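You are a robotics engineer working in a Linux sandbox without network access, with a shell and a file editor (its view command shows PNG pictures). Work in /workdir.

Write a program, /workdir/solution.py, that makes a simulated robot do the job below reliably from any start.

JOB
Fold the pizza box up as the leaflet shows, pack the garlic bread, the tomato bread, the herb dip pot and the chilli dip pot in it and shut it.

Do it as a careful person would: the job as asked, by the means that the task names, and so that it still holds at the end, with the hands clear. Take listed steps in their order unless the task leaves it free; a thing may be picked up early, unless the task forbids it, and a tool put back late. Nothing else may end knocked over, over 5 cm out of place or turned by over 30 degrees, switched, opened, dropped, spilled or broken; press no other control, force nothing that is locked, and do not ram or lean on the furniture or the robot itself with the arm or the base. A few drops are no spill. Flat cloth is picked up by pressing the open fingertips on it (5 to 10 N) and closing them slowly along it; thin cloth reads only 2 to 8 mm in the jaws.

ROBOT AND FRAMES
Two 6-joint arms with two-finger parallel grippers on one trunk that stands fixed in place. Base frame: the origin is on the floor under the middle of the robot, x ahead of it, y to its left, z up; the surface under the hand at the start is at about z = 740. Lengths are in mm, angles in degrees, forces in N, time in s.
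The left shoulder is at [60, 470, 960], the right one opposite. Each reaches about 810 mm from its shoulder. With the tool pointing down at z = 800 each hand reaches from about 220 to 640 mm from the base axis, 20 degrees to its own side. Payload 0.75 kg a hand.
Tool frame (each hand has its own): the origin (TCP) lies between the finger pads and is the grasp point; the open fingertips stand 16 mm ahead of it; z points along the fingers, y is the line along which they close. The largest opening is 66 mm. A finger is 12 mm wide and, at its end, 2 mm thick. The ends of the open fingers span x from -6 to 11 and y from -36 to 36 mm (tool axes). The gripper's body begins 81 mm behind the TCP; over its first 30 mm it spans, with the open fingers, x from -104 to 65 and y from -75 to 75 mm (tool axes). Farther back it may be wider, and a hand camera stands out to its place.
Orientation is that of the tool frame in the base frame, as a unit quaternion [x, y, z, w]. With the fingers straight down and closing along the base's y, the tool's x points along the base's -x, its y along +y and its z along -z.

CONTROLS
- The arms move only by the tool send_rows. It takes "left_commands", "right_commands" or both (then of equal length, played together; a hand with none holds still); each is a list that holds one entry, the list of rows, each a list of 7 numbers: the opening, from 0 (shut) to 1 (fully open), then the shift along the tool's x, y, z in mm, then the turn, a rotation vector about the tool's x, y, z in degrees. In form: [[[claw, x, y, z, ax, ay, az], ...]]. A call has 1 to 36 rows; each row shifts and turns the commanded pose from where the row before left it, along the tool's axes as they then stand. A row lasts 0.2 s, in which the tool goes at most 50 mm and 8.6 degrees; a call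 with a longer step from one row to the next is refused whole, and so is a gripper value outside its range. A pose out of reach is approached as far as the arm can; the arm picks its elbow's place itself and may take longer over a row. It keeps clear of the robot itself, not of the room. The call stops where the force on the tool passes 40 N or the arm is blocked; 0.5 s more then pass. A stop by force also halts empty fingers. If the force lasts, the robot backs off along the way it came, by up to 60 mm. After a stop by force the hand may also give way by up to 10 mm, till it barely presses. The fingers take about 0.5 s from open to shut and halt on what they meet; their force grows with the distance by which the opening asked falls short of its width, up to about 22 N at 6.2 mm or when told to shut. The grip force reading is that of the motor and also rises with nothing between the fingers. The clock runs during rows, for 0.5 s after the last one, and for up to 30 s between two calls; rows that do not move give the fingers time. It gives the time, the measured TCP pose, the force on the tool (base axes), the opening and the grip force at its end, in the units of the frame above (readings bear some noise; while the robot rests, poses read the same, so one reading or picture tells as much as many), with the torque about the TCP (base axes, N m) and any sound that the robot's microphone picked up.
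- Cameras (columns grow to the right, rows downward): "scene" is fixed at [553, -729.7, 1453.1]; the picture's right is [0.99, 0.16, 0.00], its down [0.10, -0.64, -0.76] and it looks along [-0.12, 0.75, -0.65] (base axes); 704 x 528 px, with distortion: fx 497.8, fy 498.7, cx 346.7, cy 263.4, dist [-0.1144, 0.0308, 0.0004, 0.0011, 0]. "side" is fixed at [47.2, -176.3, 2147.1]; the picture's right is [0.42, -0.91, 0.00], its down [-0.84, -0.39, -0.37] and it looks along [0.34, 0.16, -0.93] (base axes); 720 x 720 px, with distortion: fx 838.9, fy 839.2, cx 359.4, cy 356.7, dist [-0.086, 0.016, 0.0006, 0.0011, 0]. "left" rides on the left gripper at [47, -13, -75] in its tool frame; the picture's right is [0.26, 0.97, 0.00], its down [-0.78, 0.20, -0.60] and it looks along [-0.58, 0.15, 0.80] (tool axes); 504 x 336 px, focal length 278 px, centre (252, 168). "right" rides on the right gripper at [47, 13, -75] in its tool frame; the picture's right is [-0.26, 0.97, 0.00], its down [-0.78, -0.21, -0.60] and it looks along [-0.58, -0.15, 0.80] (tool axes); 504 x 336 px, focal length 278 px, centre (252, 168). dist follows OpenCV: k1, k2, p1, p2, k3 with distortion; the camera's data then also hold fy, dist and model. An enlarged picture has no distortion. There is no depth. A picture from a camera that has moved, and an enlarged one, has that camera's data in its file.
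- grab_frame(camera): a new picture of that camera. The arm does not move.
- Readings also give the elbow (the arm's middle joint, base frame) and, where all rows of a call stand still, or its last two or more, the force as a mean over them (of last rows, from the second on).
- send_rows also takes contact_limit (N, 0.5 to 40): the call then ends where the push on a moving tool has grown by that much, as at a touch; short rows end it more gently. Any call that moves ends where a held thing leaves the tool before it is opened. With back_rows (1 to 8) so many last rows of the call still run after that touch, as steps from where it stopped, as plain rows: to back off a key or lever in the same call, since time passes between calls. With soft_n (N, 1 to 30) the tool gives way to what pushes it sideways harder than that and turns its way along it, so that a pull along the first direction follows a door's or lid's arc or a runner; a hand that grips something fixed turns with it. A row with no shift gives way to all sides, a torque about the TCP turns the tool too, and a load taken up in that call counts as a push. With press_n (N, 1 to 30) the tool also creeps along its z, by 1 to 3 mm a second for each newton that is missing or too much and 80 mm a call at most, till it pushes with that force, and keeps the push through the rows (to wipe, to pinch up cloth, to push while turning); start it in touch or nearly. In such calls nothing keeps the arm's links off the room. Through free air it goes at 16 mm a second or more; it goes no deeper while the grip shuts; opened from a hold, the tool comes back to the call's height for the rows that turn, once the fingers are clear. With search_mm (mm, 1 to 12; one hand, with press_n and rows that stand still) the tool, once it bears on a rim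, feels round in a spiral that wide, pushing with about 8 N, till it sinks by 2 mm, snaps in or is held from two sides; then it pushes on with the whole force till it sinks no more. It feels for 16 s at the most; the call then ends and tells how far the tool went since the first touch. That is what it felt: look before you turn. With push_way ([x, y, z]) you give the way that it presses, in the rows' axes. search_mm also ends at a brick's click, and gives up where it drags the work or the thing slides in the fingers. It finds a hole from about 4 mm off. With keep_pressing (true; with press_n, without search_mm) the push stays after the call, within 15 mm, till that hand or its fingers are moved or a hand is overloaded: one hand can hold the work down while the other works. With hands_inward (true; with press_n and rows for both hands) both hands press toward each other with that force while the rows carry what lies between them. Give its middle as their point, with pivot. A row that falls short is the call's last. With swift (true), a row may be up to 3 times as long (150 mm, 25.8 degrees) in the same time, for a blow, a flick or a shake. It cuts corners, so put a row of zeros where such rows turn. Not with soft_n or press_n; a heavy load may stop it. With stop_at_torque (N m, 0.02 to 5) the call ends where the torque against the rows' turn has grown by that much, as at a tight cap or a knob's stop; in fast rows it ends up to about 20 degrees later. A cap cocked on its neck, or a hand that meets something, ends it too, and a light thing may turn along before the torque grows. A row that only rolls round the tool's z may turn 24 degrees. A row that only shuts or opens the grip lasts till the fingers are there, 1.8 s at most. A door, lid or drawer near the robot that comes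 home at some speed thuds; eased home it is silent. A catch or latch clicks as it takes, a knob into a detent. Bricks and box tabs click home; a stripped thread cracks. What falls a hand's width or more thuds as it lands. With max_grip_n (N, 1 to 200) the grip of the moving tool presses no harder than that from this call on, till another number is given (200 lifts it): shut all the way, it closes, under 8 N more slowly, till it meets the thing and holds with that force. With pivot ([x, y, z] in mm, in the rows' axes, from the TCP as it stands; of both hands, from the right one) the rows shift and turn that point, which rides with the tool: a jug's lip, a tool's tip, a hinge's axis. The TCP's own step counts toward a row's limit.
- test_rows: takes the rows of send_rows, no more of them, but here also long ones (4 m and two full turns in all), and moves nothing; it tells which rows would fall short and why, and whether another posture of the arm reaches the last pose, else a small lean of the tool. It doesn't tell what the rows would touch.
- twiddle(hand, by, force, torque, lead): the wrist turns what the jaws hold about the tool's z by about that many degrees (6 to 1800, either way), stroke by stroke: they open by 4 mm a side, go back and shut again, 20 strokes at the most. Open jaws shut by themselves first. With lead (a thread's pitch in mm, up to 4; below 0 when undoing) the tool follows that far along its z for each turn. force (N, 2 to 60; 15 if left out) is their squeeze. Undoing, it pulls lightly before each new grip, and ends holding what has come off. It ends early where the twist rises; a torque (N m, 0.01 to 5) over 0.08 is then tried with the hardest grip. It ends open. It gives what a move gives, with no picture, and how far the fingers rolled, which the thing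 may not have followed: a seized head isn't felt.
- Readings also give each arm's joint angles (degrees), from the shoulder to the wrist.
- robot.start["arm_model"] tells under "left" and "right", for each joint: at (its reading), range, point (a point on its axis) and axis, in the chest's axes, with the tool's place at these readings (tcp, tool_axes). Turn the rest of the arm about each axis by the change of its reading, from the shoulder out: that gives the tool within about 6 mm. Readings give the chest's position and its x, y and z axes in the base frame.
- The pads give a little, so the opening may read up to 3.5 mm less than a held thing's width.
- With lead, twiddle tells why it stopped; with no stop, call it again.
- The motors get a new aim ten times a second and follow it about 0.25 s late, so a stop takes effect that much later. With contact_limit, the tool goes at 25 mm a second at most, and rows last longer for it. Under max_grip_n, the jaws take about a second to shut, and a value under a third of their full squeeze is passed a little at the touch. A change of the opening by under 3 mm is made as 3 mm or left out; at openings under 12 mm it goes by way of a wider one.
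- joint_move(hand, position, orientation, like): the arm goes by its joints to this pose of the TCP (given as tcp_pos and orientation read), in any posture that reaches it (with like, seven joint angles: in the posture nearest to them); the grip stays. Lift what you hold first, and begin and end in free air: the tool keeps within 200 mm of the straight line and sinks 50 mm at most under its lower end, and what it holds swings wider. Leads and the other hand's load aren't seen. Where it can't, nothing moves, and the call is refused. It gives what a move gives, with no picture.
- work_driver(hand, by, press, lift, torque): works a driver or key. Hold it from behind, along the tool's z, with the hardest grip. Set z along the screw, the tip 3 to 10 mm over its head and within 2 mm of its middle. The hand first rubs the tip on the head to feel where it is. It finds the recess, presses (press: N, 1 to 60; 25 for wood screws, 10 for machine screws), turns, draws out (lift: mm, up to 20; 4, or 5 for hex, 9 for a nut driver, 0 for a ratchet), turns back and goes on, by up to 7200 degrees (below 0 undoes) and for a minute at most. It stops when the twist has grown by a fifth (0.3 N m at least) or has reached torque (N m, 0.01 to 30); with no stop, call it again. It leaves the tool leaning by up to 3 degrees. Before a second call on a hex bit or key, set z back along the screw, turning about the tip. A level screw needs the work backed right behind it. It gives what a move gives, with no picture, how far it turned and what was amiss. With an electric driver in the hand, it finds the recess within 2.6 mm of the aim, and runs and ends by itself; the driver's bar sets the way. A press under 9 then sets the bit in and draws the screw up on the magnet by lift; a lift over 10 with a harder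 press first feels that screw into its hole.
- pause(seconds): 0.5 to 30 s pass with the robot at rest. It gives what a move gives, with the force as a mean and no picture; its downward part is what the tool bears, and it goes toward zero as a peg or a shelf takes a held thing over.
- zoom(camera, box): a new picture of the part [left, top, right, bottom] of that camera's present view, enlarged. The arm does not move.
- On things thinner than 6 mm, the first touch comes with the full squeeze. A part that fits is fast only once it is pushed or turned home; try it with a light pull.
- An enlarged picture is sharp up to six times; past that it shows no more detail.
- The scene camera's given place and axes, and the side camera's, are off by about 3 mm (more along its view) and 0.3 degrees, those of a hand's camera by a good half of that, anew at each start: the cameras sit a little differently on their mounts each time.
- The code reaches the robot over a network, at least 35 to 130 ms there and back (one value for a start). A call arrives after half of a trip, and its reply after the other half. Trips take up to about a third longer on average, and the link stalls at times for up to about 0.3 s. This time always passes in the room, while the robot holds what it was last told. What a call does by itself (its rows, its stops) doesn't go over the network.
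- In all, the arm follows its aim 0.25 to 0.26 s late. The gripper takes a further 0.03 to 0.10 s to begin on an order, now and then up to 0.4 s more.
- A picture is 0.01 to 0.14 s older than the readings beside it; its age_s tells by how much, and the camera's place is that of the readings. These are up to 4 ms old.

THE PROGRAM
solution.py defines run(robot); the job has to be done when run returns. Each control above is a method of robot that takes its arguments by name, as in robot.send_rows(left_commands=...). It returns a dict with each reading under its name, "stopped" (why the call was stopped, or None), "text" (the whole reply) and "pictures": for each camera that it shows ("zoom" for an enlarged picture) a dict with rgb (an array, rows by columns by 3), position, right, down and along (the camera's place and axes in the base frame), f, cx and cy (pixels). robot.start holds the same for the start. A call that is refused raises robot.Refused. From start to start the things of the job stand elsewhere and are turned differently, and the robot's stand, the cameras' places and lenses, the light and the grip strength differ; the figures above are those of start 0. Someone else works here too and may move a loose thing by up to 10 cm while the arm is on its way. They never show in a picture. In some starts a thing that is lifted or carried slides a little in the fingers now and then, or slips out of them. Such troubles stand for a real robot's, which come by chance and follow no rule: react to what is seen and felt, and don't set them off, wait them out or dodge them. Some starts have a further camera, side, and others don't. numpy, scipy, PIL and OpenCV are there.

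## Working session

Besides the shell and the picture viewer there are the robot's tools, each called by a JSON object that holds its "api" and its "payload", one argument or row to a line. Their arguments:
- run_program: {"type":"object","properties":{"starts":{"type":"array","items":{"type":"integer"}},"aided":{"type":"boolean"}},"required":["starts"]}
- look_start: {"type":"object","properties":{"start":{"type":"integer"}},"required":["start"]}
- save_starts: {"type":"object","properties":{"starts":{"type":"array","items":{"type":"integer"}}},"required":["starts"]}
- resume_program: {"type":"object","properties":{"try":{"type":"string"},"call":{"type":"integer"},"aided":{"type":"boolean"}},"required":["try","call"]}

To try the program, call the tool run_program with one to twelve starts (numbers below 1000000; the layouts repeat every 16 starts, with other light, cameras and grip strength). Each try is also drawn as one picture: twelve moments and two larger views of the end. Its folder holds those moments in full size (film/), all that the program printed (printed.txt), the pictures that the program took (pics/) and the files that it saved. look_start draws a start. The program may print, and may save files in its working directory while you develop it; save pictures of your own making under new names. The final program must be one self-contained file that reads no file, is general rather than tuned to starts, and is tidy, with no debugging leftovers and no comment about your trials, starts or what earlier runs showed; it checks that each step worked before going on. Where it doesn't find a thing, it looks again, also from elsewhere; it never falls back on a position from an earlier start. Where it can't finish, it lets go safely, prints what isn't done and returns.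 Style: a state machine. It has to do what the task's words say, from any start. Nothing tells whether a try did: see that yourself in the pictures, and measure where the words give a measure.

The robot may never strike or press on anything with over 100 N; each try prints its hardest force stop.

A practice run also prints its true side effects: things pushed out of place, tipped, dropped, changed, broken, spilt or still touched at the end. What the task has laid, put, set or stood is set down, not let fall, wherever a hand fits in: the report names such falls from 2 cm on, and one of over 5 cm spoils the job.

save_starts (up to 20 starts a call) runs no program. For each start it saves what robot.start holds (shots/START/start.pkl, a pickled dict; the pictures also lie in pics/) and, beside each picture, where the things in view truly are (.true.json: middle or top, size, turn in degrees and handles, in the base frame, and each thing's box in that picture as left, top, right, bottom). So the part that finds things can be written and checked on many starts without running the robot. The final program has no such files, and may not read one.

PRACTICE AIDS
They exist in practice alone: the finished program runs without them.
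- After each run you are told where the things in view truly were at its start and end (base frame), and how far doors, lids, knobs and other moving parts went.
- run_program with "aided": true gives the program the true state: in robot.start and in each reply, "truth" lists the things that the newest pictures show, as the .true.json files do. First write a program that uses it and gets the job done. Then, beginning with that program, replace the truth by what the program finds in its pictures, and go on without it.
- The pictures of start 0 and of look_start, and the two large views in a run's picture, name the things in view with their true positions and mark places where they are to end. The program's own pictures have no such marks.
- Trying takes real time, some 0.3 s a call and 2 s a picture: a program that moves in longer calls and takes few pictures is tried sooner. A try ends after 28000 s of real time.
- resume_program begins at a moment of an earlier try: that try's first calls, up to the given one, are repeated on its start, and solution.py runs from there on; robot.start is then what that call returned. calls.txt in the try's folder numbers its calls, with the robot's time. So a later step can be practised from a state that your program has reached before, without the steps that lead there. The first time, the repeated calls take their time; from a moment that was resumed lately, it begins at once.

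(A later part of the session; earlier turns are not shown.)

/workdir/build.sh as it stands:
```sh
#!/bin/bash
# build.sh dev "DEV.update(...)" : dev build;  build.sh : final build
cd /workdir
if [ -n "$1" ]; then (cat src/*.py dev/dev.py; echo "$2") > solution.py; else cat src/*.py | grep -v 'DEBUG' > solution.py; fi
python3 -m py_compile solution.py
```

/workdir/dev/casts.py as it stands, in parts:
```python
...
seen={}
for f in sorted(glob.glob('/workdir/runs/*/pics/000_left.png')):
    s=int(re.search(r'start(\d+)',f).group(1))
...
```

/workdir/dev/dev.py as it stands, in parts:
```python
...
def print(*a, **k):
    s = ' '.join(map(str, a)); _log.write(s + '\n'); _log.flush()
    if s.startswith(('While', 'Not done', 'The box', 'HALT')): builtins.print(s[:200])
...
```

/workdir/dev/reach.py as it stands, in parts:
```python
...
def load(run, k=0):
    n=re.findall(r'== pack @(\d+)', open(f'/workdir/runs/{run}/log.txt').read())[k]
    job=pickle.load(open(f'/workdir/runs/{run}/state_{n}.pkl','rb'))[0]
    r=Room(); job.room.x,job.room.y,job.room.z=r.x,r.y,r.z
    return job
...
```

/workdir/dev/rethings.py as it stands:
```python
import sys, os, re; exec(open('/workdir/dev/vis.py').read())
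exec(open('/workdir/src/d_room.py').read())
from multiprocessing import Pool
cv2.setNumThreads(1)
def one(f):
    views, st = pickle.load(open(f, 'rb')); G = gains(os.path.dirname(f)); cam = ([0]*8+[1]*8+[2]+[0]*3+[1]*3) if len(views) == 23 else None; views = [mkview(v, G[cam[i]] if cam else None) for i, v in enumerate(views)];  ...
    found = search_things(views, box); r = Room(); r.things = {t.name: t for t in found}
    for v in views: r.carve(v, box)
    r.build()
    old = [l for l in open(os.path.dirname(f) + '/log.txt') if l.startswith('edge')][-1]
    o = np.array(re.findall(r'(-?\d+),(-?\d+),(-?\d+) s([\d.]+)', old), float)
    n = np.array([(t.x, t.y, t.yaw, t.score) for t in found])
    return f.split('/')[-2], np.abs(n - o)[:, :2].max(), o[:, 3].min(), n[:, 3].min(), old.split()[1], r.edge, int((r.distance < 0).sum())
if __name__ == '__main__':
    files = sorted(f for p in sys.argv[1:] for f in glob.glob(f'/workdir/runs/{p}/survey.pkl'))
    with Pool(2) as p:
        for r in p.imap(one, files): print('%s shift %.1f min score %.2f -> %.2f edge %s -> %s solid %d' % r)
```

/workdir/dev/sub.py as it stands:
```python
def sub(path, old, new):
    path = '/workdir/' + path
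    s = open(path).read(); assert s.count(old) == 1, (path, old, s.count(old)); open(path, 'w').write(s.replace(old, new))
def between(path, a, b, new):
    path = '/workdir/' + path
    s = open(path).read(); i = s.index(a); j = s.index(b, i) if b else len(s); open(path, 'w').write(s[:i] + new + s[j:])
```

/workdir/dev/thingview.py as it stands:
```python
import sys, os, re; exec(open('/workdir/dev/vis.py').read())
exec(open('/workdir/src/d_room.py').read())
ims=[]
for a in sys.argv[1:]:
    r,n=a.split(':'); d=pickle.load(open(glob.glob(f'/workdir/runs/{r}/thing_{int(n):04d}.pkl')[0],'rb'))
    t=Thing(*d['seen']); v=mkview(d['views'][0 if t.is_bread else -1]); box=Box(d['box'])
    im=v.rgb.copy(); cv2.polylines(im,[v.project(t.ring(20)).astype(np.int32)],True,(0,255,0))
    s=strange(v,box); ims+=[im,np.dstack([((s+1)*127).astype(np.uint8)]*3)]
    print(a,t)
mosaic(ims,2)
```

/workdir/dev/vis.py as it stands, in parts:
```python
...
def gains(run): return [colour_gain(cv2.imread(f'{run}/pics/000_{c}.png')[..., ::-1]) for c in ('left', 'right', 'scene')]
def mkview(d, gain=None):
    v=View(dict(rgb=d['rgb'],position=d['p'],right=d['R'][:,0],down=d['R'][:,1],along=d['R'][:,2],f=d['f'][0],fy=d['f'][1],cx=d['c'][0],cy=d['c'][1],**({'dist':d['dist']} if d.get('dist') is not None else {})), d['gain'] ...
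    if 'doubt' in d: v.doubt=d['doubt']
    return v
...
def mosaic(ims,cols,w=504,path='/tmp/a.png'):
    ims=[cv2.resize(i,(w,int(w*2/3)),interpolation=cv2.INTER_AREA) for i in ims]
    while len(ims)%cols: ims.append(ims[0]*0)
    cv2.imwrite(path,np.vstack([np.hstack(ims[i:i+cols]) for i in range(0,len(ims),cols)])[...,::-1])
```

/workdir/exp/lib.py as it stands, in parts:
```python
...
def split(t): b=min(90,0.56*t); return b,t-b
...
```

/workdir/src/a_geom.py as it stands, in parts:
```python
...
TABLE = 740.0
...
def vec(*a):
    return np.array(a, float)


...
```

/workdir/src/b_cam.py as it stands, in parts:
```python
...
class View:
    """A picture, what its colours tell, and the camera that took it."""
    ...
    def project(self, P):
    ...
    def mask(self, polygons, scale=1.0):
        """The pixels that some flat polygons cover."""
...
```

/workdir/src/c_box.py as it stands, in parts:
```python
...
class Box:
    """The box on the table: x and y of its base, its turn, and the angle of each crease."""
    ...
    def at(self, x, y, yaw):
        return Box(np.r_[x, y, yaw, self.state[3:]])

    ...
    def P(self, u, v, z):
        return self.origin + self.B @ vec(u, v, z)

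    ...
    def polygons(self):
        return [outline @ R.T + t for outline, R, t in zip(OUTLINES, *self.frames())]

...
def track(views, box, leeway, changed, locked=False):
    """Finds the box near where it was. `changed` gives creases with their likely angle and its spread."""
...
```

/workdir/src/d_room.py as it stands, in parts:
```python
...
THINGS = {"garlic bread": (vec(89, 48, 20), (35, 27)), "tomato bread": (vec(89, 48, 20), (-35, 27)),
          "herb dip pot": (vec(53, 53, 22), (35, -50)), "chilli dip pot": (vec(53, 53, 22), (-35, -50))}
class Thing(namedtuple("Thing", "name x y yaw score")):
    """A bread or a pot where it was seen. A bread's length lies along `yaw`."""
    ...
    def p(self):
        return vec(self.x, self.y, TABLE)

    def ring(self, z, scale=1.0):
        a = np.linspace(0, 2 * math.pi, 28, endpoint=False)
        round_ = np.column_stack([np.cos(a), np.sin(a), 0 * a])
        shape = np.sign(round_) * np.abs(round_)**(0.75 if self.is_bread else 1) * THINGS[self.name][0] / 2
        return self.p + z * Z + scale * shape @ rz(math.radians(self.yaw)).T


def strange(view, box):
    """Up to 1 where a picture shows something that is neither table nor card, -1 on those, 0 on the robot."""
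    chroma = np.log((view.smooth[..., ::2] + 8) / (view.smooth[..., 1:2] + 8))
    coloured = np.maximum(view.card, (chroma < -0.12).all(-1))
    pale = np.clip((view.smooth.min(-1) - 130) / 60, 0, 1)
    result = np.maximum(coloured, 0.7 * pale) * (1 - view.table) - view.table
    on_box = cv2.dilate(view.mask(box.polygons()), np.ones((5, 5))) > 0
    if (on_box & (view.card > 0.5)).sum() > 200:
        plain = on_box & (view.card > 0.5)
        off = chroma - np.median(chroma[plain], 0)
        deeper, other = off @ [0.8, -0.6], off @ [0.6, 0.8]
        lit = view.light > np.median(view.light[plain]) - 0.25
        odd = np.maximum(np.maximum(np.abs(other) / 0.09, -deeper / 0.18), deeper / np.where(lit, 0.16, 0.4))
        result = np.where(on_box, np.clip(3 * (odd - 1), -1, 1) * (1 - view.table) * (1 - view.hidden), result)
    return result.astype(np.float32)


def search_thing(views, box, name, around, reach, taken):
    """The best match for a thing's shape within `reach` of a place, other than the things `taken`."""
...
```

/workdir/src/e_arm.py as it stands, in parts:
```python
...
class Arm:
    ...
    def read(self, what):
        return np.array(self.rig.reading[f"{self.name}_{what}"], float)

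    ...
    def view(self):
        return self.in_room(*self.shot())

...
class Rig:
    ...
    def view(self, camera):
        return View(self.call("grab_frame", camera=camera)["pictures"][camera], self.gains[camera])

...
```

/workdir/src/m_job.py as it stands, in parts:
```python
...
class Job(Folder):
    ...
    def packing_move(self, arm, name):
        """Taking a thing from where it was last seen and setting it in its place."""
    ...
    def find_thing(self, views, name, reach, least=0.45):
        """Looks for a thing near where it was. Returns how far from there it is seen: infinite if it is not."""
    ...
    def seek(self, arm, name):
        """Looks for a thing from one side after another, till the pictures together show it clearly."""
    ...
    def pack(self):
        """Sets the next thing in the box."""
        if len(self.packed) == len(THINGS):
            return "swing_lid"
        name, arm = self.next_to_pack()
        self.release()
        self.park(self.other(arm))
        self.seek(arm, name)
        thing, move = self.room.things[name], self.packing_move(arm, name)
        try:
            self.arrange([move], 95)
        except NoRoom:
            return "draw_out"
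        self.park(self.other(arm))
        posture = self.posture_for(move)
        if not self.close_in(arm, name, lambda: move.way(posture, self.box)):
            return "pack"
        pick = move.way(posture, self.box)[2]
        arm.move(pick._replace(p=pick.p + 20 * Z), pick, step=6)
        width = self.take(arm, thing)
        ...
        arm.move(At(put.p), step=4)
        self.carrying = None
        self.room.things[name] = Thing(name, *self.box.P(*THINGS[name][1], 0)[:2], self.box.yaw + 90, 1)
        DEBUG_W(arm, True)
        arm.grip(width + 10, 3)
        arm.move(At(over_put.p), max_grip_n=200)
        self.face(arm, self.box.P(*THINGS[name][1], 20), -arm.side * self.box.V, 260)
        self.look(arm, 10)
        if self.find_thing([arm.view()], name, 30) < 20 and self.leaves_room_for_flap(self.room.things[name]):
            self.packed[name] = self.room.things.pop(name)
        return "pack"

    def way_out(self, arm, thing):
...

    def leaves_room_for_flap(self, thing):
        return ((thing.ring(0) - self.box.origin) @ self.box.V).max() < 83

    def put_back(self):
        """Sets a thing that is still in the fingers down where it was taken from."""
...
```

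View /tmp/a.png

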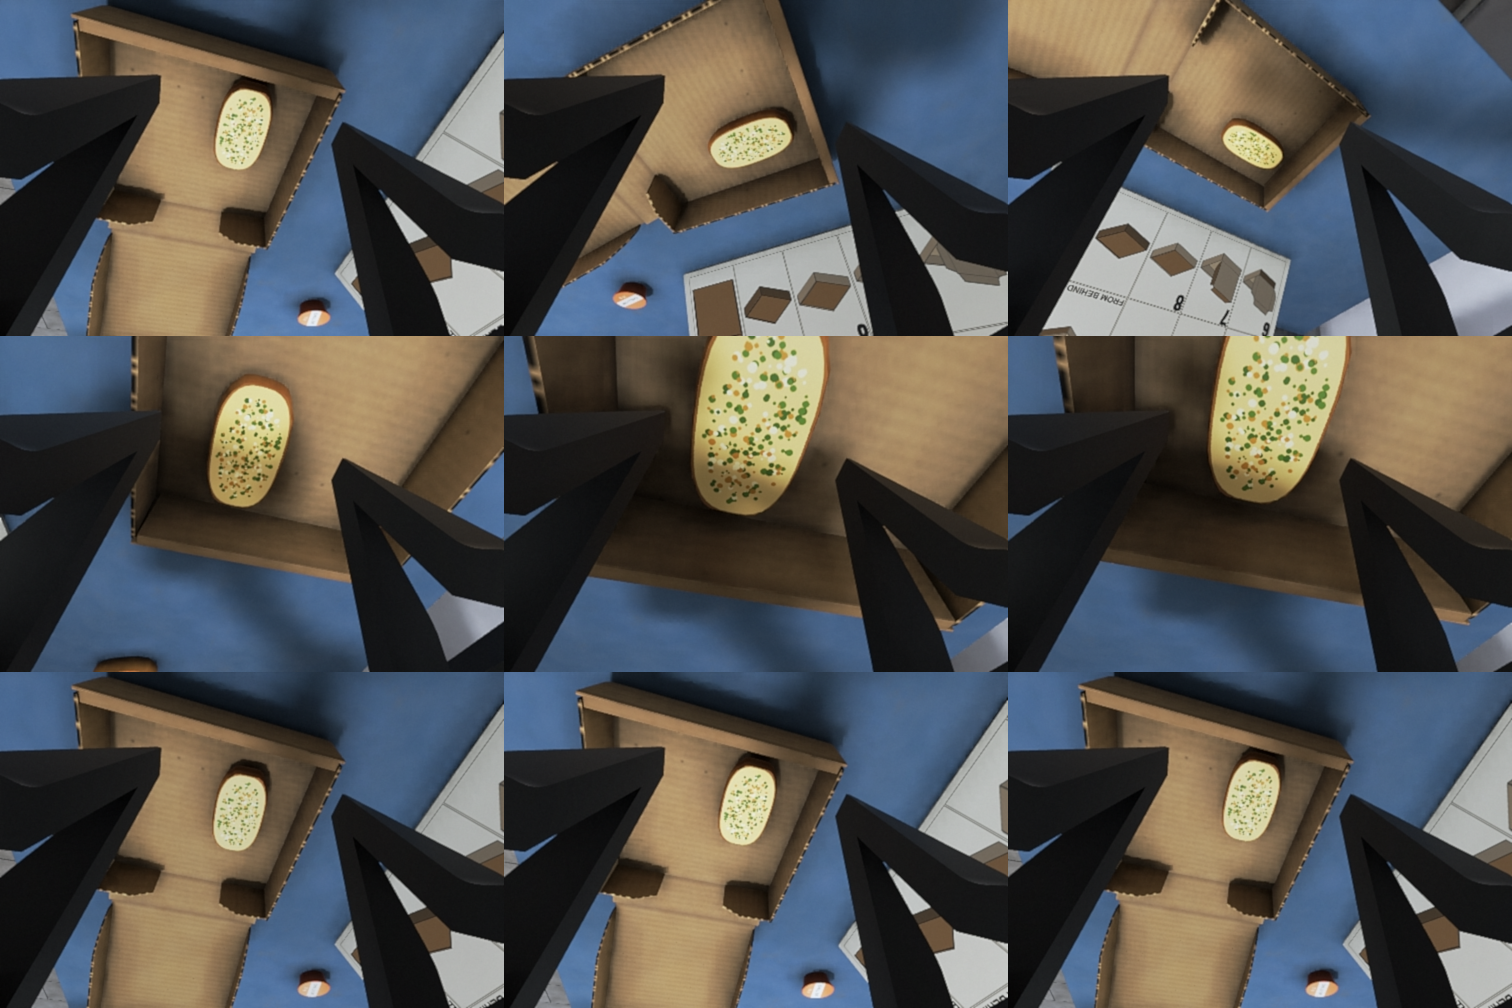

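```bash
cd /workdir && cat > /tmp/d305.py <<'E'
import json, os
exec(open('/workdir/dev/vis.py').read())
exec(open('/workdir/src/d_room.py').read())
d='/workdir/runs/159_start305'
G=gains(d); print(G)
st=pickle.load(open('/workdir/runs/158_start5009/thing_0646.pkl','rb'))['box']
ims=[]
for n in (719,753,1126):
    j=json.load(open(d+f'/pics/{n}_left.json')); j['rgb']=cv2.imread(d+f'/pics/{n}_left.png')[...,::-1]
    v=View(j,G[0]); v.doubt=vec(15,15,15)
    box=track([v],Box(st).at(422,107,-2),25,{},True); print(box.share,box.box.state[:3]); box=box.box
    t=search_thing([v],box,'garlic bread',box.P(35,27,0),30,[]); print(n,t,(t.p-box.origin)@box.B, ((t.ring(0)-box.origin)@box.V).max())
    im=v.rgb.copy(); cv2.polylines(im,[v.project(t.ring(20)).astype(np.int32)],True,(0,255,0))
    s=strange(v,box); ims+=[im,np.dstack([((s+1)*127).astype(np.uint8)]*3)]
    chroma = np.log((v.smooth[..., ::2] + 8) / (v.smooth[..., 1:2] + 8)); plain=(v.mask(box.polygons())>0)&(v.card>0.5)
    off = chroma - np.median(chroma[plain], 0); m=v.mask([t.ring(20,0.7)])>0
    print(' bread deeper', np.percentile((off@[0.8,-0.6])[m],[10,50,90])*100,'other',np.percentile((off@[0.6,0.8])[m],[10,50,90])*100, 'light',np.percentile(v.light[m]-np.median(v.light[plain]),[10,50,90])*100, 'r/g', np.percentile(off[m][:,0],[10,50,90])*100)
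    print(' card deeper', np.percentile((off@[0.8,-0.6])[plain],[10,50,90])*100,'other',np.percentile((off@[0.6,0.8])[plain],[10,50,90])*100, 'light',np.percentile(v.light[plain]-np.median(v.light[plain]),[10,50,90])*100, 'r/g', np.percentile(off[plain][:,0],[10,50,90])*100)
mosaic(ims,2)
E
python3 /tmp/d305.py; ls runs/*/thing_*.pkl | wc -l
```

```text
[array([1.1, 1. , 0.9], dtype=float32), array([1., 1., 1.], dtype=float32), array([1., 1., 1.], dtype=float32)]
0.9519230769230769 [427.8 106.2   1.6]
719 Thing(name='garlic bread', x=np.float64(462.0002511682028), y=np.float64(136.6554312864244), yaw=np.float64(90.0), score=np.float32(0.41696784)) [35.1 29.5  0. ] 73.98150893761843
 bread deeper [-20.4 -16.1  -9.2] other [-16.   -6.4  -1.3] light [26.8 44.7 49.8] r/g [-19.8 -16.8 -14.1]
 card deeper [-6.4  0.   5. ] other [-3.5  0.9  3.6] light [-87.2   0.   18.8] r/g [-3.3 -0.   4.2]
0.9611650485436893 [427.9 106.    1.6]
753 Thing(name='garlic bread', x=np.float64(462.11903073836584), y=np.float64(118.991170762487), yaw=np.float64(90.0), score=np.float32(0.43173304)) [34.6 12.   0. ] 56.488420028237435
 bread deeper [-20.7 -16.4 -10. ] other [-15.5  -6.2  -1.1] light [29.3 46.3 51.7] r/g [-19.7 -17.  -14.6]
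 card deeper [-5.9  0.   4.9] other [-3.6  0.9  3.5] light [-85.5   0.   20.2] r/g [-3.2  0.   4.1]
0.9523809523809523 [425.9 106.2   2. ]
1126 Thing(name='garlic bread', x=np.float64(460.9085439324882), y=np.float64(134.4428847239794), yaw=np.float64(90.0), score=np.float32(0.4165789)) [36. 27.  0.] 71.43617976463682
 bread deeper [-20.  -15.8  -9. ] other [-15.8  -6.5  -1.5] light [27.8 44.7 49.8] r/g [-19.3 -16.7 -14.1]
 card deeper [-6.1  0.   4.9] other [-3.6  0.8  3.5] light [-86.1   0.   19. ] r/g [-3.3 -0.   4.1]
1728
```

View /tmp/a.png

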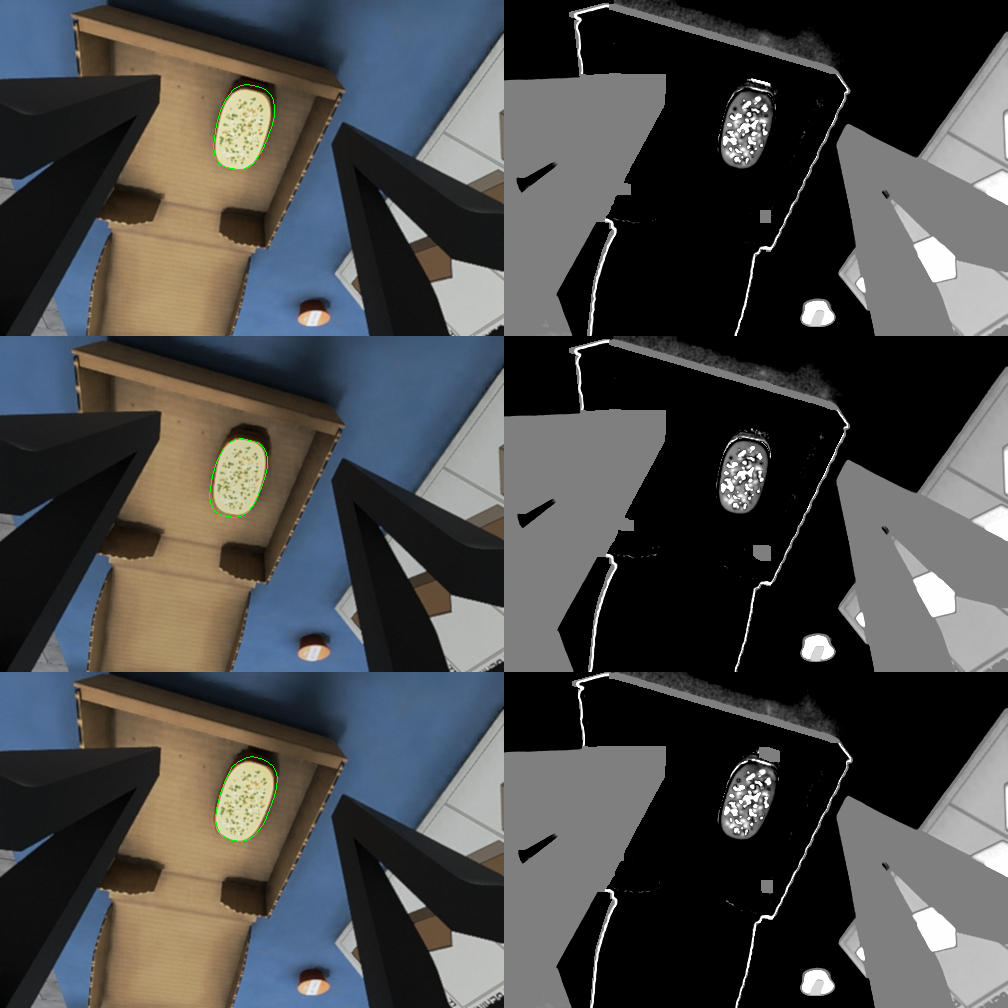

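```bash
cd /workdir && cat > dev/inbox.py <<'E'
import sys, os, re; exec(open('/workdir/dev/vis.py').read())
SRC = open('/workdir/src/d_room.py').read(); exec(SRC)
from multiprocessing import Pool
cv2.setNumThreads(1)
OLD = "odd = np.maximum(np.maximum(np.abs(other) / 0.09, -deeper / 0.18), deeper / np.where(lit, 0.16, 0.4))"
assert OLD in SRC
VAR = {'old': OLD, 'r.11': OLD + "; odd = np.maximum(odd, -off[..., 0] / 0.11)", 'r.125': OLD + "; odd = np.maximum(odd, -off[..., 0] / 0.125)", 'r.11lit': OLD + "; odd = np.maximum(odd, -off[..., 0] * lit / 0.11)"}
NS = {}
for k, s in VAR.items():
    NS[k] = dict(globals()); exec(SRC.replace(OLD, s), NS[k])
def one(f):
    try: d = pickle.load(open(f, 'rb'))
    except Exception: return None
    t = Thing(*d['seen']); box = Box(d['box'])
    if np.abs((t.p - box.origin) @ box.B).max() > 90 or 'gain' not in d['views'][0] and not os.path.exists(os.path.dirname(f) + '/pics/000_left.png'): return None
    i = 0 if t.is_bread else -1
    v = mkview(d['views'][i], None if 'gain' in d['views'][i] else gains(os.path.dirname(f))[0 if t.is_bread else 1])
    names = list(THINGS); nxt = names[names.index(t.name) + 1:]
    out = []
    for k in VAR:
        s = NS[k]['search_thing']([v], box, t.name, box.P(*THINGS[t.name][1], 0), 30, [])
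        taken = [Thing(n, *box.P(*THINGS[n][1], 0)[:2], 0, 1) for n in names if n not in nxt]
        e = NS[k]['search_thing']([v], box, nxt[0], box.P(*THINGS[nxt[0]][1], 0), 20, taken).score if nxt else 0
        err = np.hypot(s.x - d['true']['centre'][0], s.y - d['true']['centre'][1]) if d['true'] else np.hypot(s.x - t.x, s.y - t.y)
        out.append((s.score, e, err))
    return f.split('/')[-2] + ':' + f[-8:-4], t.name, np.array(out)
if __name__ == '__main__':
    files = sorted(f for f in glob.glob('/workdir/runs/*/thing_*.pkl') if int(f.split('/')[-2][:3]) >= int(sys.argv[1]))
    with Pool(2) as p: R = [r for r in p.map(one, files, 8) if r]
    np.set_printoptions(precision=2)
    for name in THINGS:
        A = np.array([r[2] for r in R if r[1] == name]); ids = [r[0] for r in R if r[1] == name]; print(name, len(A))
        for j, k in enumerate(VAR): print('  ', k, 'score lowest', np.sort(A[:, j, 0])[:6], 'med %.2f' % np.median(A[:, j, 0]), '| empty next highest', np.sort(A[:, j, 1])[-4:], '| err max', np.sort(A[:, j, 2])[-3:], ids[A[:, j, 0].argmin()])
E
time timeout 500 python3 dev/inbox.py 110
```

```text
garlic bread 91
   old score lowest [0.45 0.52 0.55 0.56 0.6  0.62] med 0.79 | empty next highest [0.18 0.19 0.19 0.41] | err max [10.58 10.83 11.75] 114_start184:0717
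   r.11 score lowest [0.68 0.76 0.77 0.77 0.78 0.78] med 0.82 | empty next highest [0.19 0.19 0.21 0.45] | err max [10.58 10.83 11.75] 142_start5089:0584
   r.125 score lowest [0.69 0.74 0.74 0.75 0.75 0.76] med 0.81 | empty next highest [0.18 0.19 0.19 0.44] | err max [10.58 10.83 11.75] 142_start5089:0584
   r.11lit score lowest [0.68 0.76 0.77 0.77 0.78 0.78] med 0.82 | empty next highest [0.19 0.19 0.21 0.45] | err max [10.58 10.83 11.75] 142_start5089:0584
tomato bread 91
   old score lowest [0.61 0.69 0.7  0.71 0.73 0.73] med 0.86 | empty next highest [0.05 0.21 0.21 0.21] | err max [10.79 11.13 13.73] 142_start244:0766
   r.11 score lowest [0.6  0.6  0.62 0.66 0.69 0.7 ] med 0.86 | empty next highest [0.15 0.18 0.2  0.2 ] | err max [10.79 12.49 13.73] 142_start244:0766
   r.125 score lowest [0.61 0.64 0.64 0.69 0.7  0.71] med 0.86 | empty next highest [0.11 0.13 0.15 0.19] | err max [10.79 11.13 13.73] 142_start244:0766
   r.11lit score lowest [0.6  0.6  0.62 0.66 0.69 0.7 ] med 0.86 | empty next highest [0.15 0.18 0.2  0.2 ] | err max [10.79 12.49 13.73] 142_start244:0766
herb dip pot 91
   old score lowest [0.48 0.49 0.54 0.57 0.58 0.58] med 0.77 | empty next highest [0.33 0.33 0.4  0.42] | err max [ 9.57  9.59 11.39] 129_start202:0672
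   r.11 score lowest [0.48 0.49 0.54 0.56 0.58 0.58] med 0.76 | empty next highest [0.35 0.38 0.4  0.43] | err max [ 9.57  9.59 11.39] 129_start202:0672
   r.125 score lowest [0.48 0.49 0.54 0.56 0.58 0.58] med 0.77 | empty next highest [0.33 0.33 0.4  0.43] | err max [ 9.57 10.55 11.39] 129_start202:0672
   r.11lit score lowest [0.48 0.49 0.54 0.57 0.58 0.58] med 0.77 | empty next highest [0.35 0.38 0.4  0.43] | err max [ 9.57  9.59 11.39] 129_start202:0672
chilli dip pot 91
   old score lowest [0.71 0.71 0.76 0.77 0.77 0.77] med 0.84 | empty next highest [0. 0. 0. 0.] | err max [10.1  10.38 10.42] 148_start5042:0814
   r.11 score lowest [0.71 0.71 0.76 0.76 0.77 0.78] med 0.84 | empty next highest [0. 0. 0. 0.] | err max [10.1  10.38 10.42] 158_start285:0840
   r.125 score lowest [0.71 0.71 0.76 0.77 0.77 0.77] med 0.84 | empty next highest [0. 0. 0. 0.] | err max [10.1  10.38 10.42] 158_start285:0840
   r.11lit score lowest [0.71 0.71 0.76 0.76 0.77 0.78] med 0.84 | empty next highest [0. 0. 0. 0.] | err max [10.1  10.38 10.42] 158_start285:0840
real	0m55.929s
user	1m37.219s
sys	0m8.280s
```

```bash
cd /workdir && cat > /tmp/herb.py <<'E'
import sys; sys.argv=['x','110']
exec(open('/workdir/dev/inbox.py').read().split("if __name__")[0])
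L=[]
for f in sorted(glob.glob('/workdir/runs/1[1-5]*/thing_*.pkl')):
    d=pickle.load(open(f,'rb')); t=Thing(*d['seen']); box=Box(d['box'])
    if t.name=='herb dip pot' and np.abs((t.p - box.origin) @ box.B).max() < 90:
        v = mkview(d['views'][-1], None if 'gain' in d['views'][-1] else gains(os.path.dirname(f))[1])
        L.append((search_thing([v],box,t.name,box.P(35,-50,0),30,[]),v,box,f))
L.sort(key=lambda r:r[0].score); ims=[]
for t,v,box,f in L[:4]:
    im=v.rgb.copy(); cv2.polylines(im,[v.project(t.ring(20)).astype(np.int32)],True,(0,255,0))
    s=strange(v,box); ims+=[im,np.dstack([((s+1)*127).astype(np.uint8)]*3)]; print(f,t.score)
mosaic(ims,4,w=400)
E
python3 /tmp/herb.py
```

```text
[ WARN:0@3.572] global loadsave.cpp:275 findDecoder imread_('/workdir/runs/117_start183/pics/000_left.png'): can't open/read file: check file path/integrity
Traceback (most recent call last):
  File "/tmp/herb.py", line 7, in <module>
    v = mkview(d['views'][-1], None if 'gain' in d['views'][-1] else gains(os.path.dirname(f))[1])
                                                                     ~~~~~^^^^^^^^^^^^^^^^^^^^
  File "<string>", line 4, in gains
TypeError: 'NoneType' object is not subscriptable
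```

View /tmp/a.png

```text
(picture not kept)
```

```bash
cd /workdir && sed -i "s|    if t.name=='herb dip pot' and|    if os.path.exists(os.path.dirname(f)+'/pics/000_left.png') and t.name=='herb dip pot' and|" /tmp/herb.py && python3 /tmp/herb.py
```

```text
/workdir/runs/129_start202/thing_0672.pkl 0.48116884
/workdir/runs/136_start238/thing_0721.pkl 0.4943839
/workdir/runs/129_start206/thing_0682.pkl 0.53707504
/workdir/runs/131_start215/thing_0648.pkl 0.5657018
```

View /tmp/a.png

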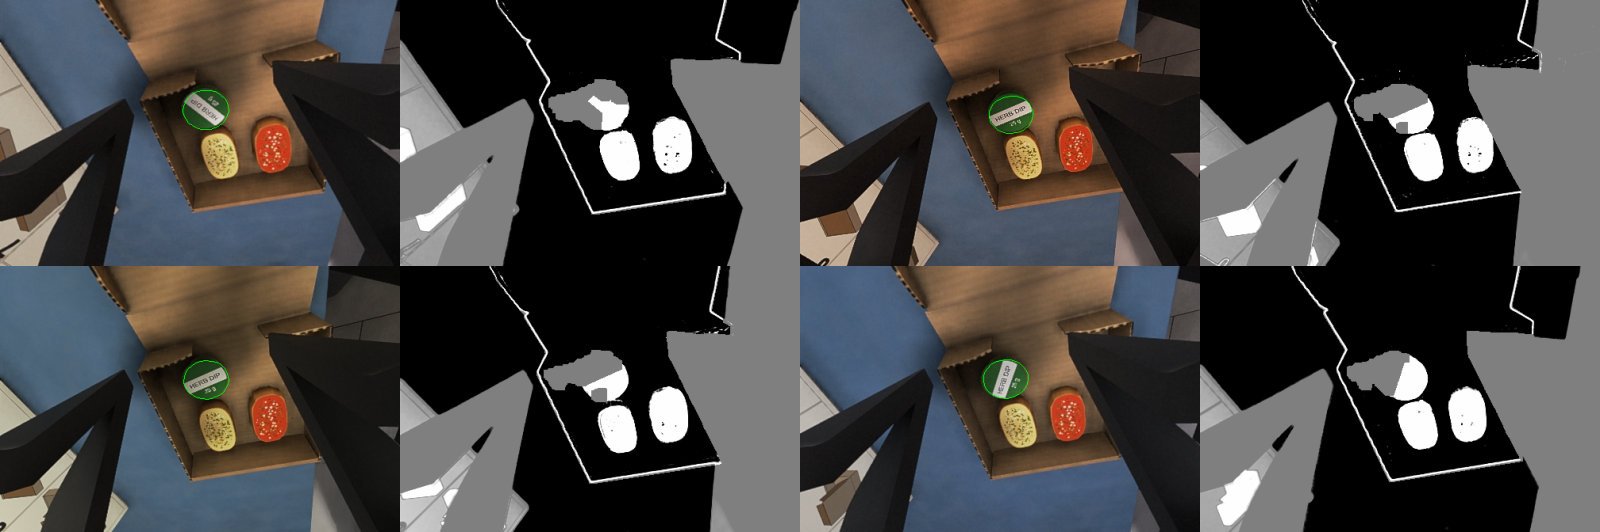

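```bash
cd /workdir && python3 - <<'E'
exec(open('/workdir/dev/sub.py').read())
sub('src/d_room.py', '''    coloured = np.maximum(view.card, (chroma < -0.12).all(-1))
    pale = np.clip((view.smooth.min(-1) - 130) / 60, 0, 1)
    result = np.maximum(coloured, 0.7 * pale) * (1 - view.table) - view.table
''', '''    green = (chroma < -0.12).all(-1)
    pale = np.clip((view.smooth.min(-1) - 130) / 60, 0, 1)
    result = np.max([view.card, green, 0.7 * pale], 0) * (1 - view.table) - view.table
''')
sub('src/d_room.py', '''        odd = np.maximum(np.maximum(np.abs(other) / 0.09, -deeper / 0.18), deeper / np.where(lit, 0.16, 0.4))
        result = np.where(on_box, np.clip(''', '''        odd = np.max([np.abs(other) / 0.09, -deeper / 0.18, deeper / np.where(lit, 0.16, 0.4), -off[..., 0] / 0.125], 0)
        result = np.where(on_box & ~green, np.clip(''')
sub('src/m_job.py', '''        self.seek(arm, name)
        thing, move = self.room.things[name], self.packing_move(arm, name)
''', '''        self.seek(arm, name)
        if self.tick_off(name):
            return "pack"
        thing, move = self.room.things[name], self.packing_move(arm, name)
''')
sub('src/m_job.py', '''        if self.find_thing([arm.view()], name, 30) < 20 and self.leaves_room_for_flap(self.room.things[name]):
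            self.packed[name] = self.room.things.pop(name)
        return "pack"
''', '''        if self.find_thing([arm.view()], name, 30) < np.inf:
            self.tick_off(name)
        return "pack"

    def tick_off(self, name):
        """Counts a thing as packed if it was just seen in its place, leaving room for the flap. Tells whether it was."""
        thing = self.room.things[name]
        placed = np.linalg.norm(thing.p - self.box.P(*THINGS[name][1], 0)) < 20
        if placed and ((thing.ring(0) - self.box.origin) @ self.box.V).max() < 83:
            self.packed[name] = self.room.things.pop(name)
        return name in self.packed
''')
sub('src/m_job.py', '''    def leaves_room_for_flap(self, thing):
        return ((thing.ring(0) - self.box.origin) @ self.box.V).max() < 83

''', '')
s = open('dev/inbox.py').read()
a, b = s.index('OLD = '), s.index('def one')
s = s[:a] + '''VAR = {'old': open('/workdir/backup/src_159/d_room.py').read(), 'new': SRC}
NS = {}
for k, s in VAR.items():
    NS[k] = dict(globals()); exec(s, NS[k])
''' + s[b:]
open('dev/inbox.py', 'w').write(s)
E
grep -n "def P\b\|def P(" -A3 src/c_box.py; grep -n "origin" src/c_box.py | head -5; timeout 500 python3 dev/inbox.py 110; python3 /tmp/d305.py | grep Thing
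```

```text
100:    def P(self, u, v, z):
101-        return self.origin + self.B @ vec(u, v, z)
102-
103-    def frames(self):
69:        self.origin, self.yaw = vec(*self.state[:2], TABLE), self.state[2]
96:        return [s._replace(p=None if s.p is None else self.origin + self.B @ s.p,
101:        return self.origin + self.B @ vec(u, v, z)
106:            frames = {"": (self.B, self.origin)}
164:        return np.c_[g[:, :2], np.radians(np.cross(P - self.origin, g)[:, 2]), np.radians(swing)]
garlic bread 91
   old score lowest [0.45 0.52 0.55 0.56 0.6  0.62] med 0.79 | empty next highest [0.18 0.19 0.19 0.41] | err max [10.58 10.83 11.75] 114_start184:0717
   new score lowest [0.69 0.74 0.74 0.75 0.75 0.76] med 0.81 | empty next highest [0.18 0.19 0.19 0.44] | err max [10.58 10.83 11.75] 142_start5089:0584
tomato bread 91
   old score lowest [0.61 0.69 0.7  0.71 0.73 0.73] med 0.86 | empty next highest [0.05 0.21 0.21 0.21] | err max [10.79 11.13 13.73] 142_start244:0766
   new score lowest [0.61 0.64 0.64 0.69 0.7  0.71] med 0.86 | empty next highest [0.11 0.13 0.15 0.19] | err max [10.79 11.13 13.73] 142_start244:0766
herb dip pot 91
   old score lowest [0.48 0.49 0.54 0.57 0.58 0.58] med 0.77 | empty next highest [0.33 0.33 0.4  0.42] | err max [ 9.57  9.59 11.39] 129_start202:0672
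   new score lowest [0.67 0.68 0.69 0.69 0.7  0.7 ] med 0.78 | empty next highest [0.33 0.33 0.4  0.43] | err max [ 9.57 10.55 11.39] 136_start238:0721
chilli dip pot 91
   old score lowest [0.71 0.71 0.76 0.77 0.77 0.77] med 0.84 | empty next highest [0. 0. 0. 0.] | err max [10.1  10.38 10.42] 148_start5042:0814
   new score lowest [0.71 0.71 0.76 0.77 0.77 0.77] med 0.84 | empty next highest [0. 0. 0. 0.] | err max [10.1  10.38 10.42] 158_start285:0840
719 Thing(name='garlic bread', x=np.float64(462.0002511682028), y=np.float64(136.6554312864244), yaw=np.float64(90.0), score=np.float32(0.7288894)) [35.1 29.5  0. ] 73.98150893761843
753 Thing(name='garlic bread', x=np.float64(462.11903073836584), y=np.float64(118.991170762487), yaw=np.float64(90.0), score=np.float32(0.7404876)) [34.6 12.   0. ] 56.488420028237435
1126 Thing(name='garlic bread', x=np.float64(460.9085439324882), y=np.float64(132.4428847239794), yaw=np.float64(92.0), score=np.float32(0.7303641)) [35.9 25.   0. ] 69.4656521750252
```

```bash
cd /workdir && cat > dev/ontable.py <<'E'
import sys, os, re; exec(open('/workdir/dev/inbox.py').read().split("def one")[0])
def one(f):
    d = pickle.load(open(f, 'rb')); t = Thing(*d['seen']); box = Box(d['box'])
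    if np.abs((t.p - box.origin) @ box.B).max() <= 90 or 'gain' not in d['views'][0] and not os.path.exists(os.path.dirname(f) + '/pics/000_left.png'): return None
    i = 0 if t.is_bread else -1
    v = mkview(d['views'][i], None if 'gain' in d['views'][i] else gains(os.path.dirname(f))[0 if t.is_bread else 1])
    a, b = (NS[k]['search_thing']([v], box, t.name, t.p, 24, []) for k in VAR)
    return f.split('/')[-2] + ':' + f[-8:-4], t.name[:4], round(v.p[2] - TABLE), round(float(a.score), 2), round(float(b.score), 2), round(np.hypot(a.x - b.x, a.y - b.y), 1)
if __name__ == '__main__':
    files = sorted(f for f in glob.glob('/workdir/runs/*/thing_*.pkl') if int(f.split('/')[-2][:3]) >= 128)
    with Pool(2) as p: R = [r for r in p.map(one, files, 8) if r]
    print(len(R)); print('changed', [r for r in R if abs(r[3] - r[4]) > 0.04 or r[5] > 1.5])
    for lo, hi in ((0, 140), (140, 210), (210, 999)): print(lo, hi, sorted((r for r in R if lo <= r[2] < hi), key=lambda r: r[4])[:8])
E
timeout 250 python3 dev/ontable.py; timeout 300 python3 dev/rethings.py '157_*' '142_*' '131_*' '129_start20[2-4]' | sort -k8 -n | awk '{print}' | head -40
```

```text
931
changed []
0 140 [('136_start235:0653', 'herb', 136, 0.2, 0.2, np.float64(0.0)), ('133_start232:0698', 'chil', 134, 0.21, 0.21, np.float64(0.0)), ('129_start208:0737', 'chil', 127, 0.22, 0.22, np.float64(0.0)), ('129_start201:0582', 'garl', 122, 0.23, 0.23, np.float64(0.0)), ('142_start244:0740', 'toma', 124, 0.24, 0.24, np.float64(0.0)), ('136_start237:0689', 'toma', 125, 0.25, 0.25, np.float64(0.0)), ('133_start233:0578', 'garl', 123, 0.33, 0.33, np.float64(0.0)), ('133_start227:0792', 'chil', 95, 0.47, 0.47, np.float64(0.0))]
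140 210 [('129_start197:0717', 'chil', 209, 0.43, 0.43, np.float64(0.0)), ('129_start197:0765', 'chil', 209, 0.43, 0.43, np.float64(0.0)), ('129_start197:0777', 'chil', 209, 0.43, 0.43, np.float64(0.0)), ('144_start5042:0872', 'garl', 172, 0.64, 0.64, np.float64(0.0)), ('144_start5042:0818', 'garl', 172, 0.67, 0.67, np.float64(0.0)), ('144_start5042:0837', 'garl', 175, 0.67, 0.67, np.float64(0.0)), ('144_start5042:0730', 'garl', 174, 0.68, 0.68, np.float64(0.0)), ('144_start5042:0748', 'garl', 173, 0.68, 0.68, np.float64(0.0))]
210 999 [('129_start197:0789', 'chil', 210, 0.41, 0.41, np.float64(0.0)), ('129_start197:0801', 'chil', 210, 0.41, 0.41, np.float64(0.0)), ('129_start197:0741', 'chil', 210, 0.42, 0.42, np.float64(0.0)), ('129_start197:0753', 'chil', 211, 0.42, 0.42, np.float64(0.0)), ('129_start197:0705', 'chil', 213, 0.43, 0.43, np.float64(0.0)), ('129_start197:0729', 'chil', 210, 0.43, 0.43, np.float64(0.0)), ('130_start197:0693', 'chil', 213, 0.43, 0.43, np.float64(0.0)), ('129_start197:0693', 'chil', 212, 0.44, 0.44, np.float64(0.0))]
142_start5009 shift 0.5 min score 0.60 -> 0.60 edge 215.0 -> 215.0 solid 109773
142_start5089 shift 0.5 min score 0.66 -> 0.66 edge 215.0 -> 215.0 solid 114048
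142_start5098 shift 0.5 min score 0.68 -> 0.68 edge 215.0 -> 215.0 solid 113245
131_start215 shift 0.5 min score 0.69 -> 0.69 edge 215.0 -> 215.0 solid 110558
129_start204 shift 0.5 min score 0.70 -> 0.70 edge 95.0 -> 315.0 solid 96633
129_start203 shift 0.5 min score 0.72 -> 0.72 edge 315.0 -> 315.0 solid 97950
131_start216 shift 0.5 min score 0.72 -> 0.72 edge 315.0 -> 315.0 solid 92140
131_start217 shift 0.5 min score 0.72 -> 0.72 edge 205.0 -> 205.0 solid 115897
131_start219 shift 0.5 min score 0.72 -> 0.72 edge 315.0 -> 315.0 solid 97904
131_start220 shift 0.5 min score 0.72 -> 0.72 edge 315.0 -> 315.0 solid 87875
131_start213 shift 0.5 min score 0.73 -> 0.73 edge 315.0 -> 315.0 solid 84753
142_start244 shift 0.5 min score 0.73 -> 0.73 edge 255.0 -> 255.0 solid 103446
142_start5049 shift 0.5 min score 0.73 -> 0.73 edge 215.0 -> 215.0 solid 110583
142_start5042 shift 0.5 min score 0.74 -> 0.74 edge 225.0 -> 225.0 solid 102961
131_start214 shift 0.5 min score 0.75 -> 0.75 edge 315.0 -> 315.0 solid 83962
131_start218 shift 0.5 min score 0.75 -> 0.75 edge 215.0 -> 215.0 solid 107317
157_start285 shift 0.5 min score 0.76 -> 0.76 edge 215.0 -> 215.0 solid 107155
131_start212 shift 0.5 min score 0.77 -> 0.77 edge 265.0 -> 265.0 solid 99751
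131_start222 shift 0.5 min score 0.77 -> 0.77 edge 255.0 -> 255.0 solid 99963
142_start5002 shift 0.5 min score 0.77 -> 0.77 edge 215.0 -> 215.0 solid 93912
129_start202 shift 0.5 min score 0.78 -> 0.78 edge 205.0 -> 205.0 solid 92198
131_start211 shift 0.5 min score 0.78 -> 0.78 edge 265.0 -> 265.0 solid 90936
131_start221 shift 0.5 min score 0.78 -> 0.78 edge 215.0 -> 215.0 solid 115982
```

```bash
cd /workdir && ls -d runs/*start197; grep -E "thing|==|While" runs/129_start197/log.txt | tail -22 | cut -c1-120; echo; grep -E "thing|==|While" runs/130_start197/log.txt | tail -14 | cut -c1-120; python3 dev/thingview.py 129_start197:705 130_start197:693
```

```text
runs/128_start197
runs/129_start197
runs/130_start197
While packing: the chilli dip pot is not where it was
== pack @727 t=1580 real=1085
  thing 729 chil 670,-150,0 s0.43 None
While packing: the chilli dip pot is not where it was
== pack @739 t=1605 real=1096
  thing 741 chil 671,-150,0 s0.42 None
While packing: the chilli dip pot is not where it was
== pack @751 t=1629 real=1107
  thing 753 chil 776,-147,0 s0.41 None
While packing: the chilli dip pot is not where it was
== pack @763 t=1653 real=1118
  thing 765 chil 671,-150,0 s0.43 None
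While packing: the chilli dip pot is not where it was
== pack @775 t=1678 real=1129
  thing 777 chil 670,-150,0 s0.43 None
While packing: the chilli dip pot is not where it was
== pack @787 t=1702 real=1140
  thing 789 chil 670,-150,0 s0.41 None
While packing: the chilli dip pot is not where it was
== pack @799 t=1726 real=1152
  thing 801 chil 670,-150,0 s0.41 None
While packing: the chilli dip pot is not where it was

== pack @691 t=1504 real=0
  thing 693 chil 670,-150,0 s0.43 None
  thing 695 chil 670,-150,0 s0.82 None
  thing 697 chil 669,-148,0 s0.83 None
  thing 702 chil 670,-148,0 s0.81 None
  thing 719 chil 380,5,0 s0.87 None
== pack @719 t=1552 real=31
== swing_lid @719 t=1552 real=31
== shut @745 t=1608 real=75
== shut @756 t=1646 real=103
== check @756 t=1646 real=103
129_start197:705 Thing(name='chilli dip pot', x=np.float64(671.0), y=np.float64(-149.5), yaw=np.float64(0.0), score=np.float32(0.42619056))
130_start197:693 Thing(name='chilli dip pot', x=np.float64(670.0), y=np.float64(-149.5), yaw=np.float64(0.0), score=np.float32(0.4331203))
```

View /tmp/a.png

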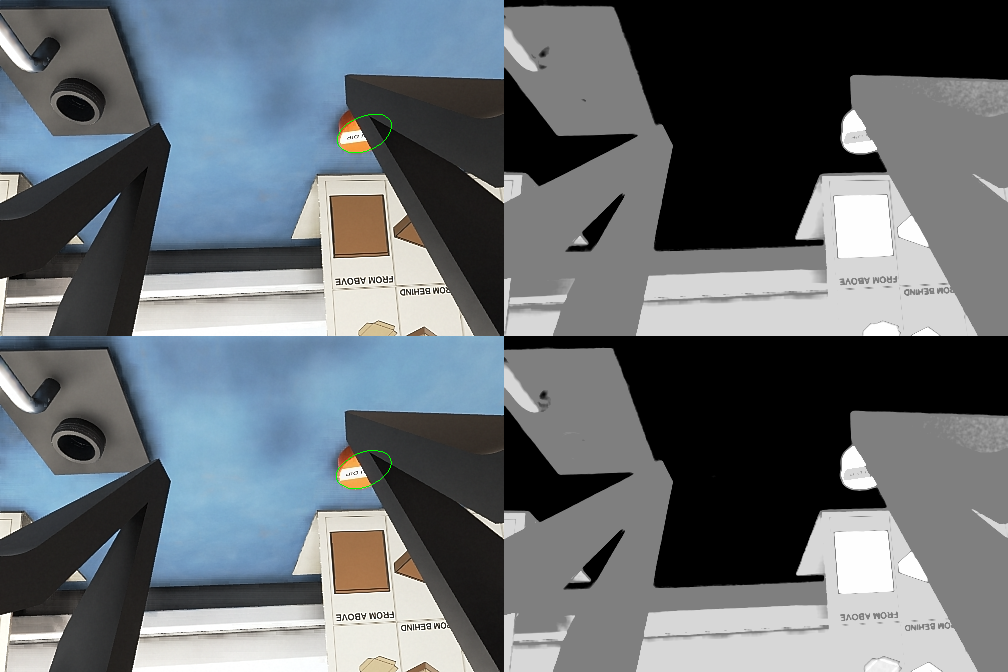

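```bash
cd /workdir && ./build.sh && grep -cE "DEBUG|open\(|pickle|truth|leaves_room" solution.py; diff backup/solution_159.py solution.py; cp solution.py backup/solution_160.py; cp -r src backup/src_160; python3 -m pyflakes solution.py 2>&1 | head
```

```text
0
619c619
<     coloured = np.maximum(view.card, (chroma < -0.12).all(-1))
---
>     green = (chroma < -0.12).all(-1)
621c621
<     result = np.maximum(coloured, 0.7 * pale) * (1 - view.table) - view.table
---
>     result = np.max([view.card, green, 0.7 * pale], 0) * (1 - view.table) - view.table
628,629c628,629
<         odd = np.maximum(np.maximum(np.abs(other) / 0.09, -deeper / 0.18), deeper / np.where(lit, 0.16, 0.4))
<         result = np.where(on_box, np.clip(3 * (odd - 1), -1, 1) * (1 - view.table) * (1 - view.hidden), result)
---
>         odd = np.max([np.abs(other) / 0.09, -deeper / 0.18, deeper / np.where(lit, 0.16, 0.4), -off[..., 0] / 0.125], 0)
>         result = np.where(on_box & ~green, np.clip(3 * (odd - 1), -1, 1) * (1 - view.table) * (1 - view.hidden), result)
2111a2112,2113
>         if self.tick_off(name):
>             return "pack"
2141,2142c2143,2144
<         if self.find_thing([arm.view()], name, 30) < 20 and self.leaves_room_for_flap(self.room.things[name]):
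<             self.packed[name] = self.room.things.pop(name)
---
>         if self.find_thing([arm.view()], name, 30) < np.inf:
>             self.tick_off(name)
2144a2147,2154
>     def tick_off(self, name):
>         """Counts a thing as packed if it was just seen in its place, leaving room for the flap. Tells whether it was."""
>         thing = self.room.things[name]
>         placed = np.linalg.norm(thing.p - self.box.P(*THINGS[name][1], 0)) < 20
>         if placed and ((thing.ring(0) - self.box.origin) @ self.box.V).max() < 83:
>             self.packed[name] = self.room.things.pop(name)
>         return name in self.packed
> 
2189,2191d2198
< 
<     def leaves_room_for_flap(self, thing):
<         return ((thing.ring(0) - self.box.origin) @ self.box.V).max() < 83
python3.13: No module named pyflakes
```

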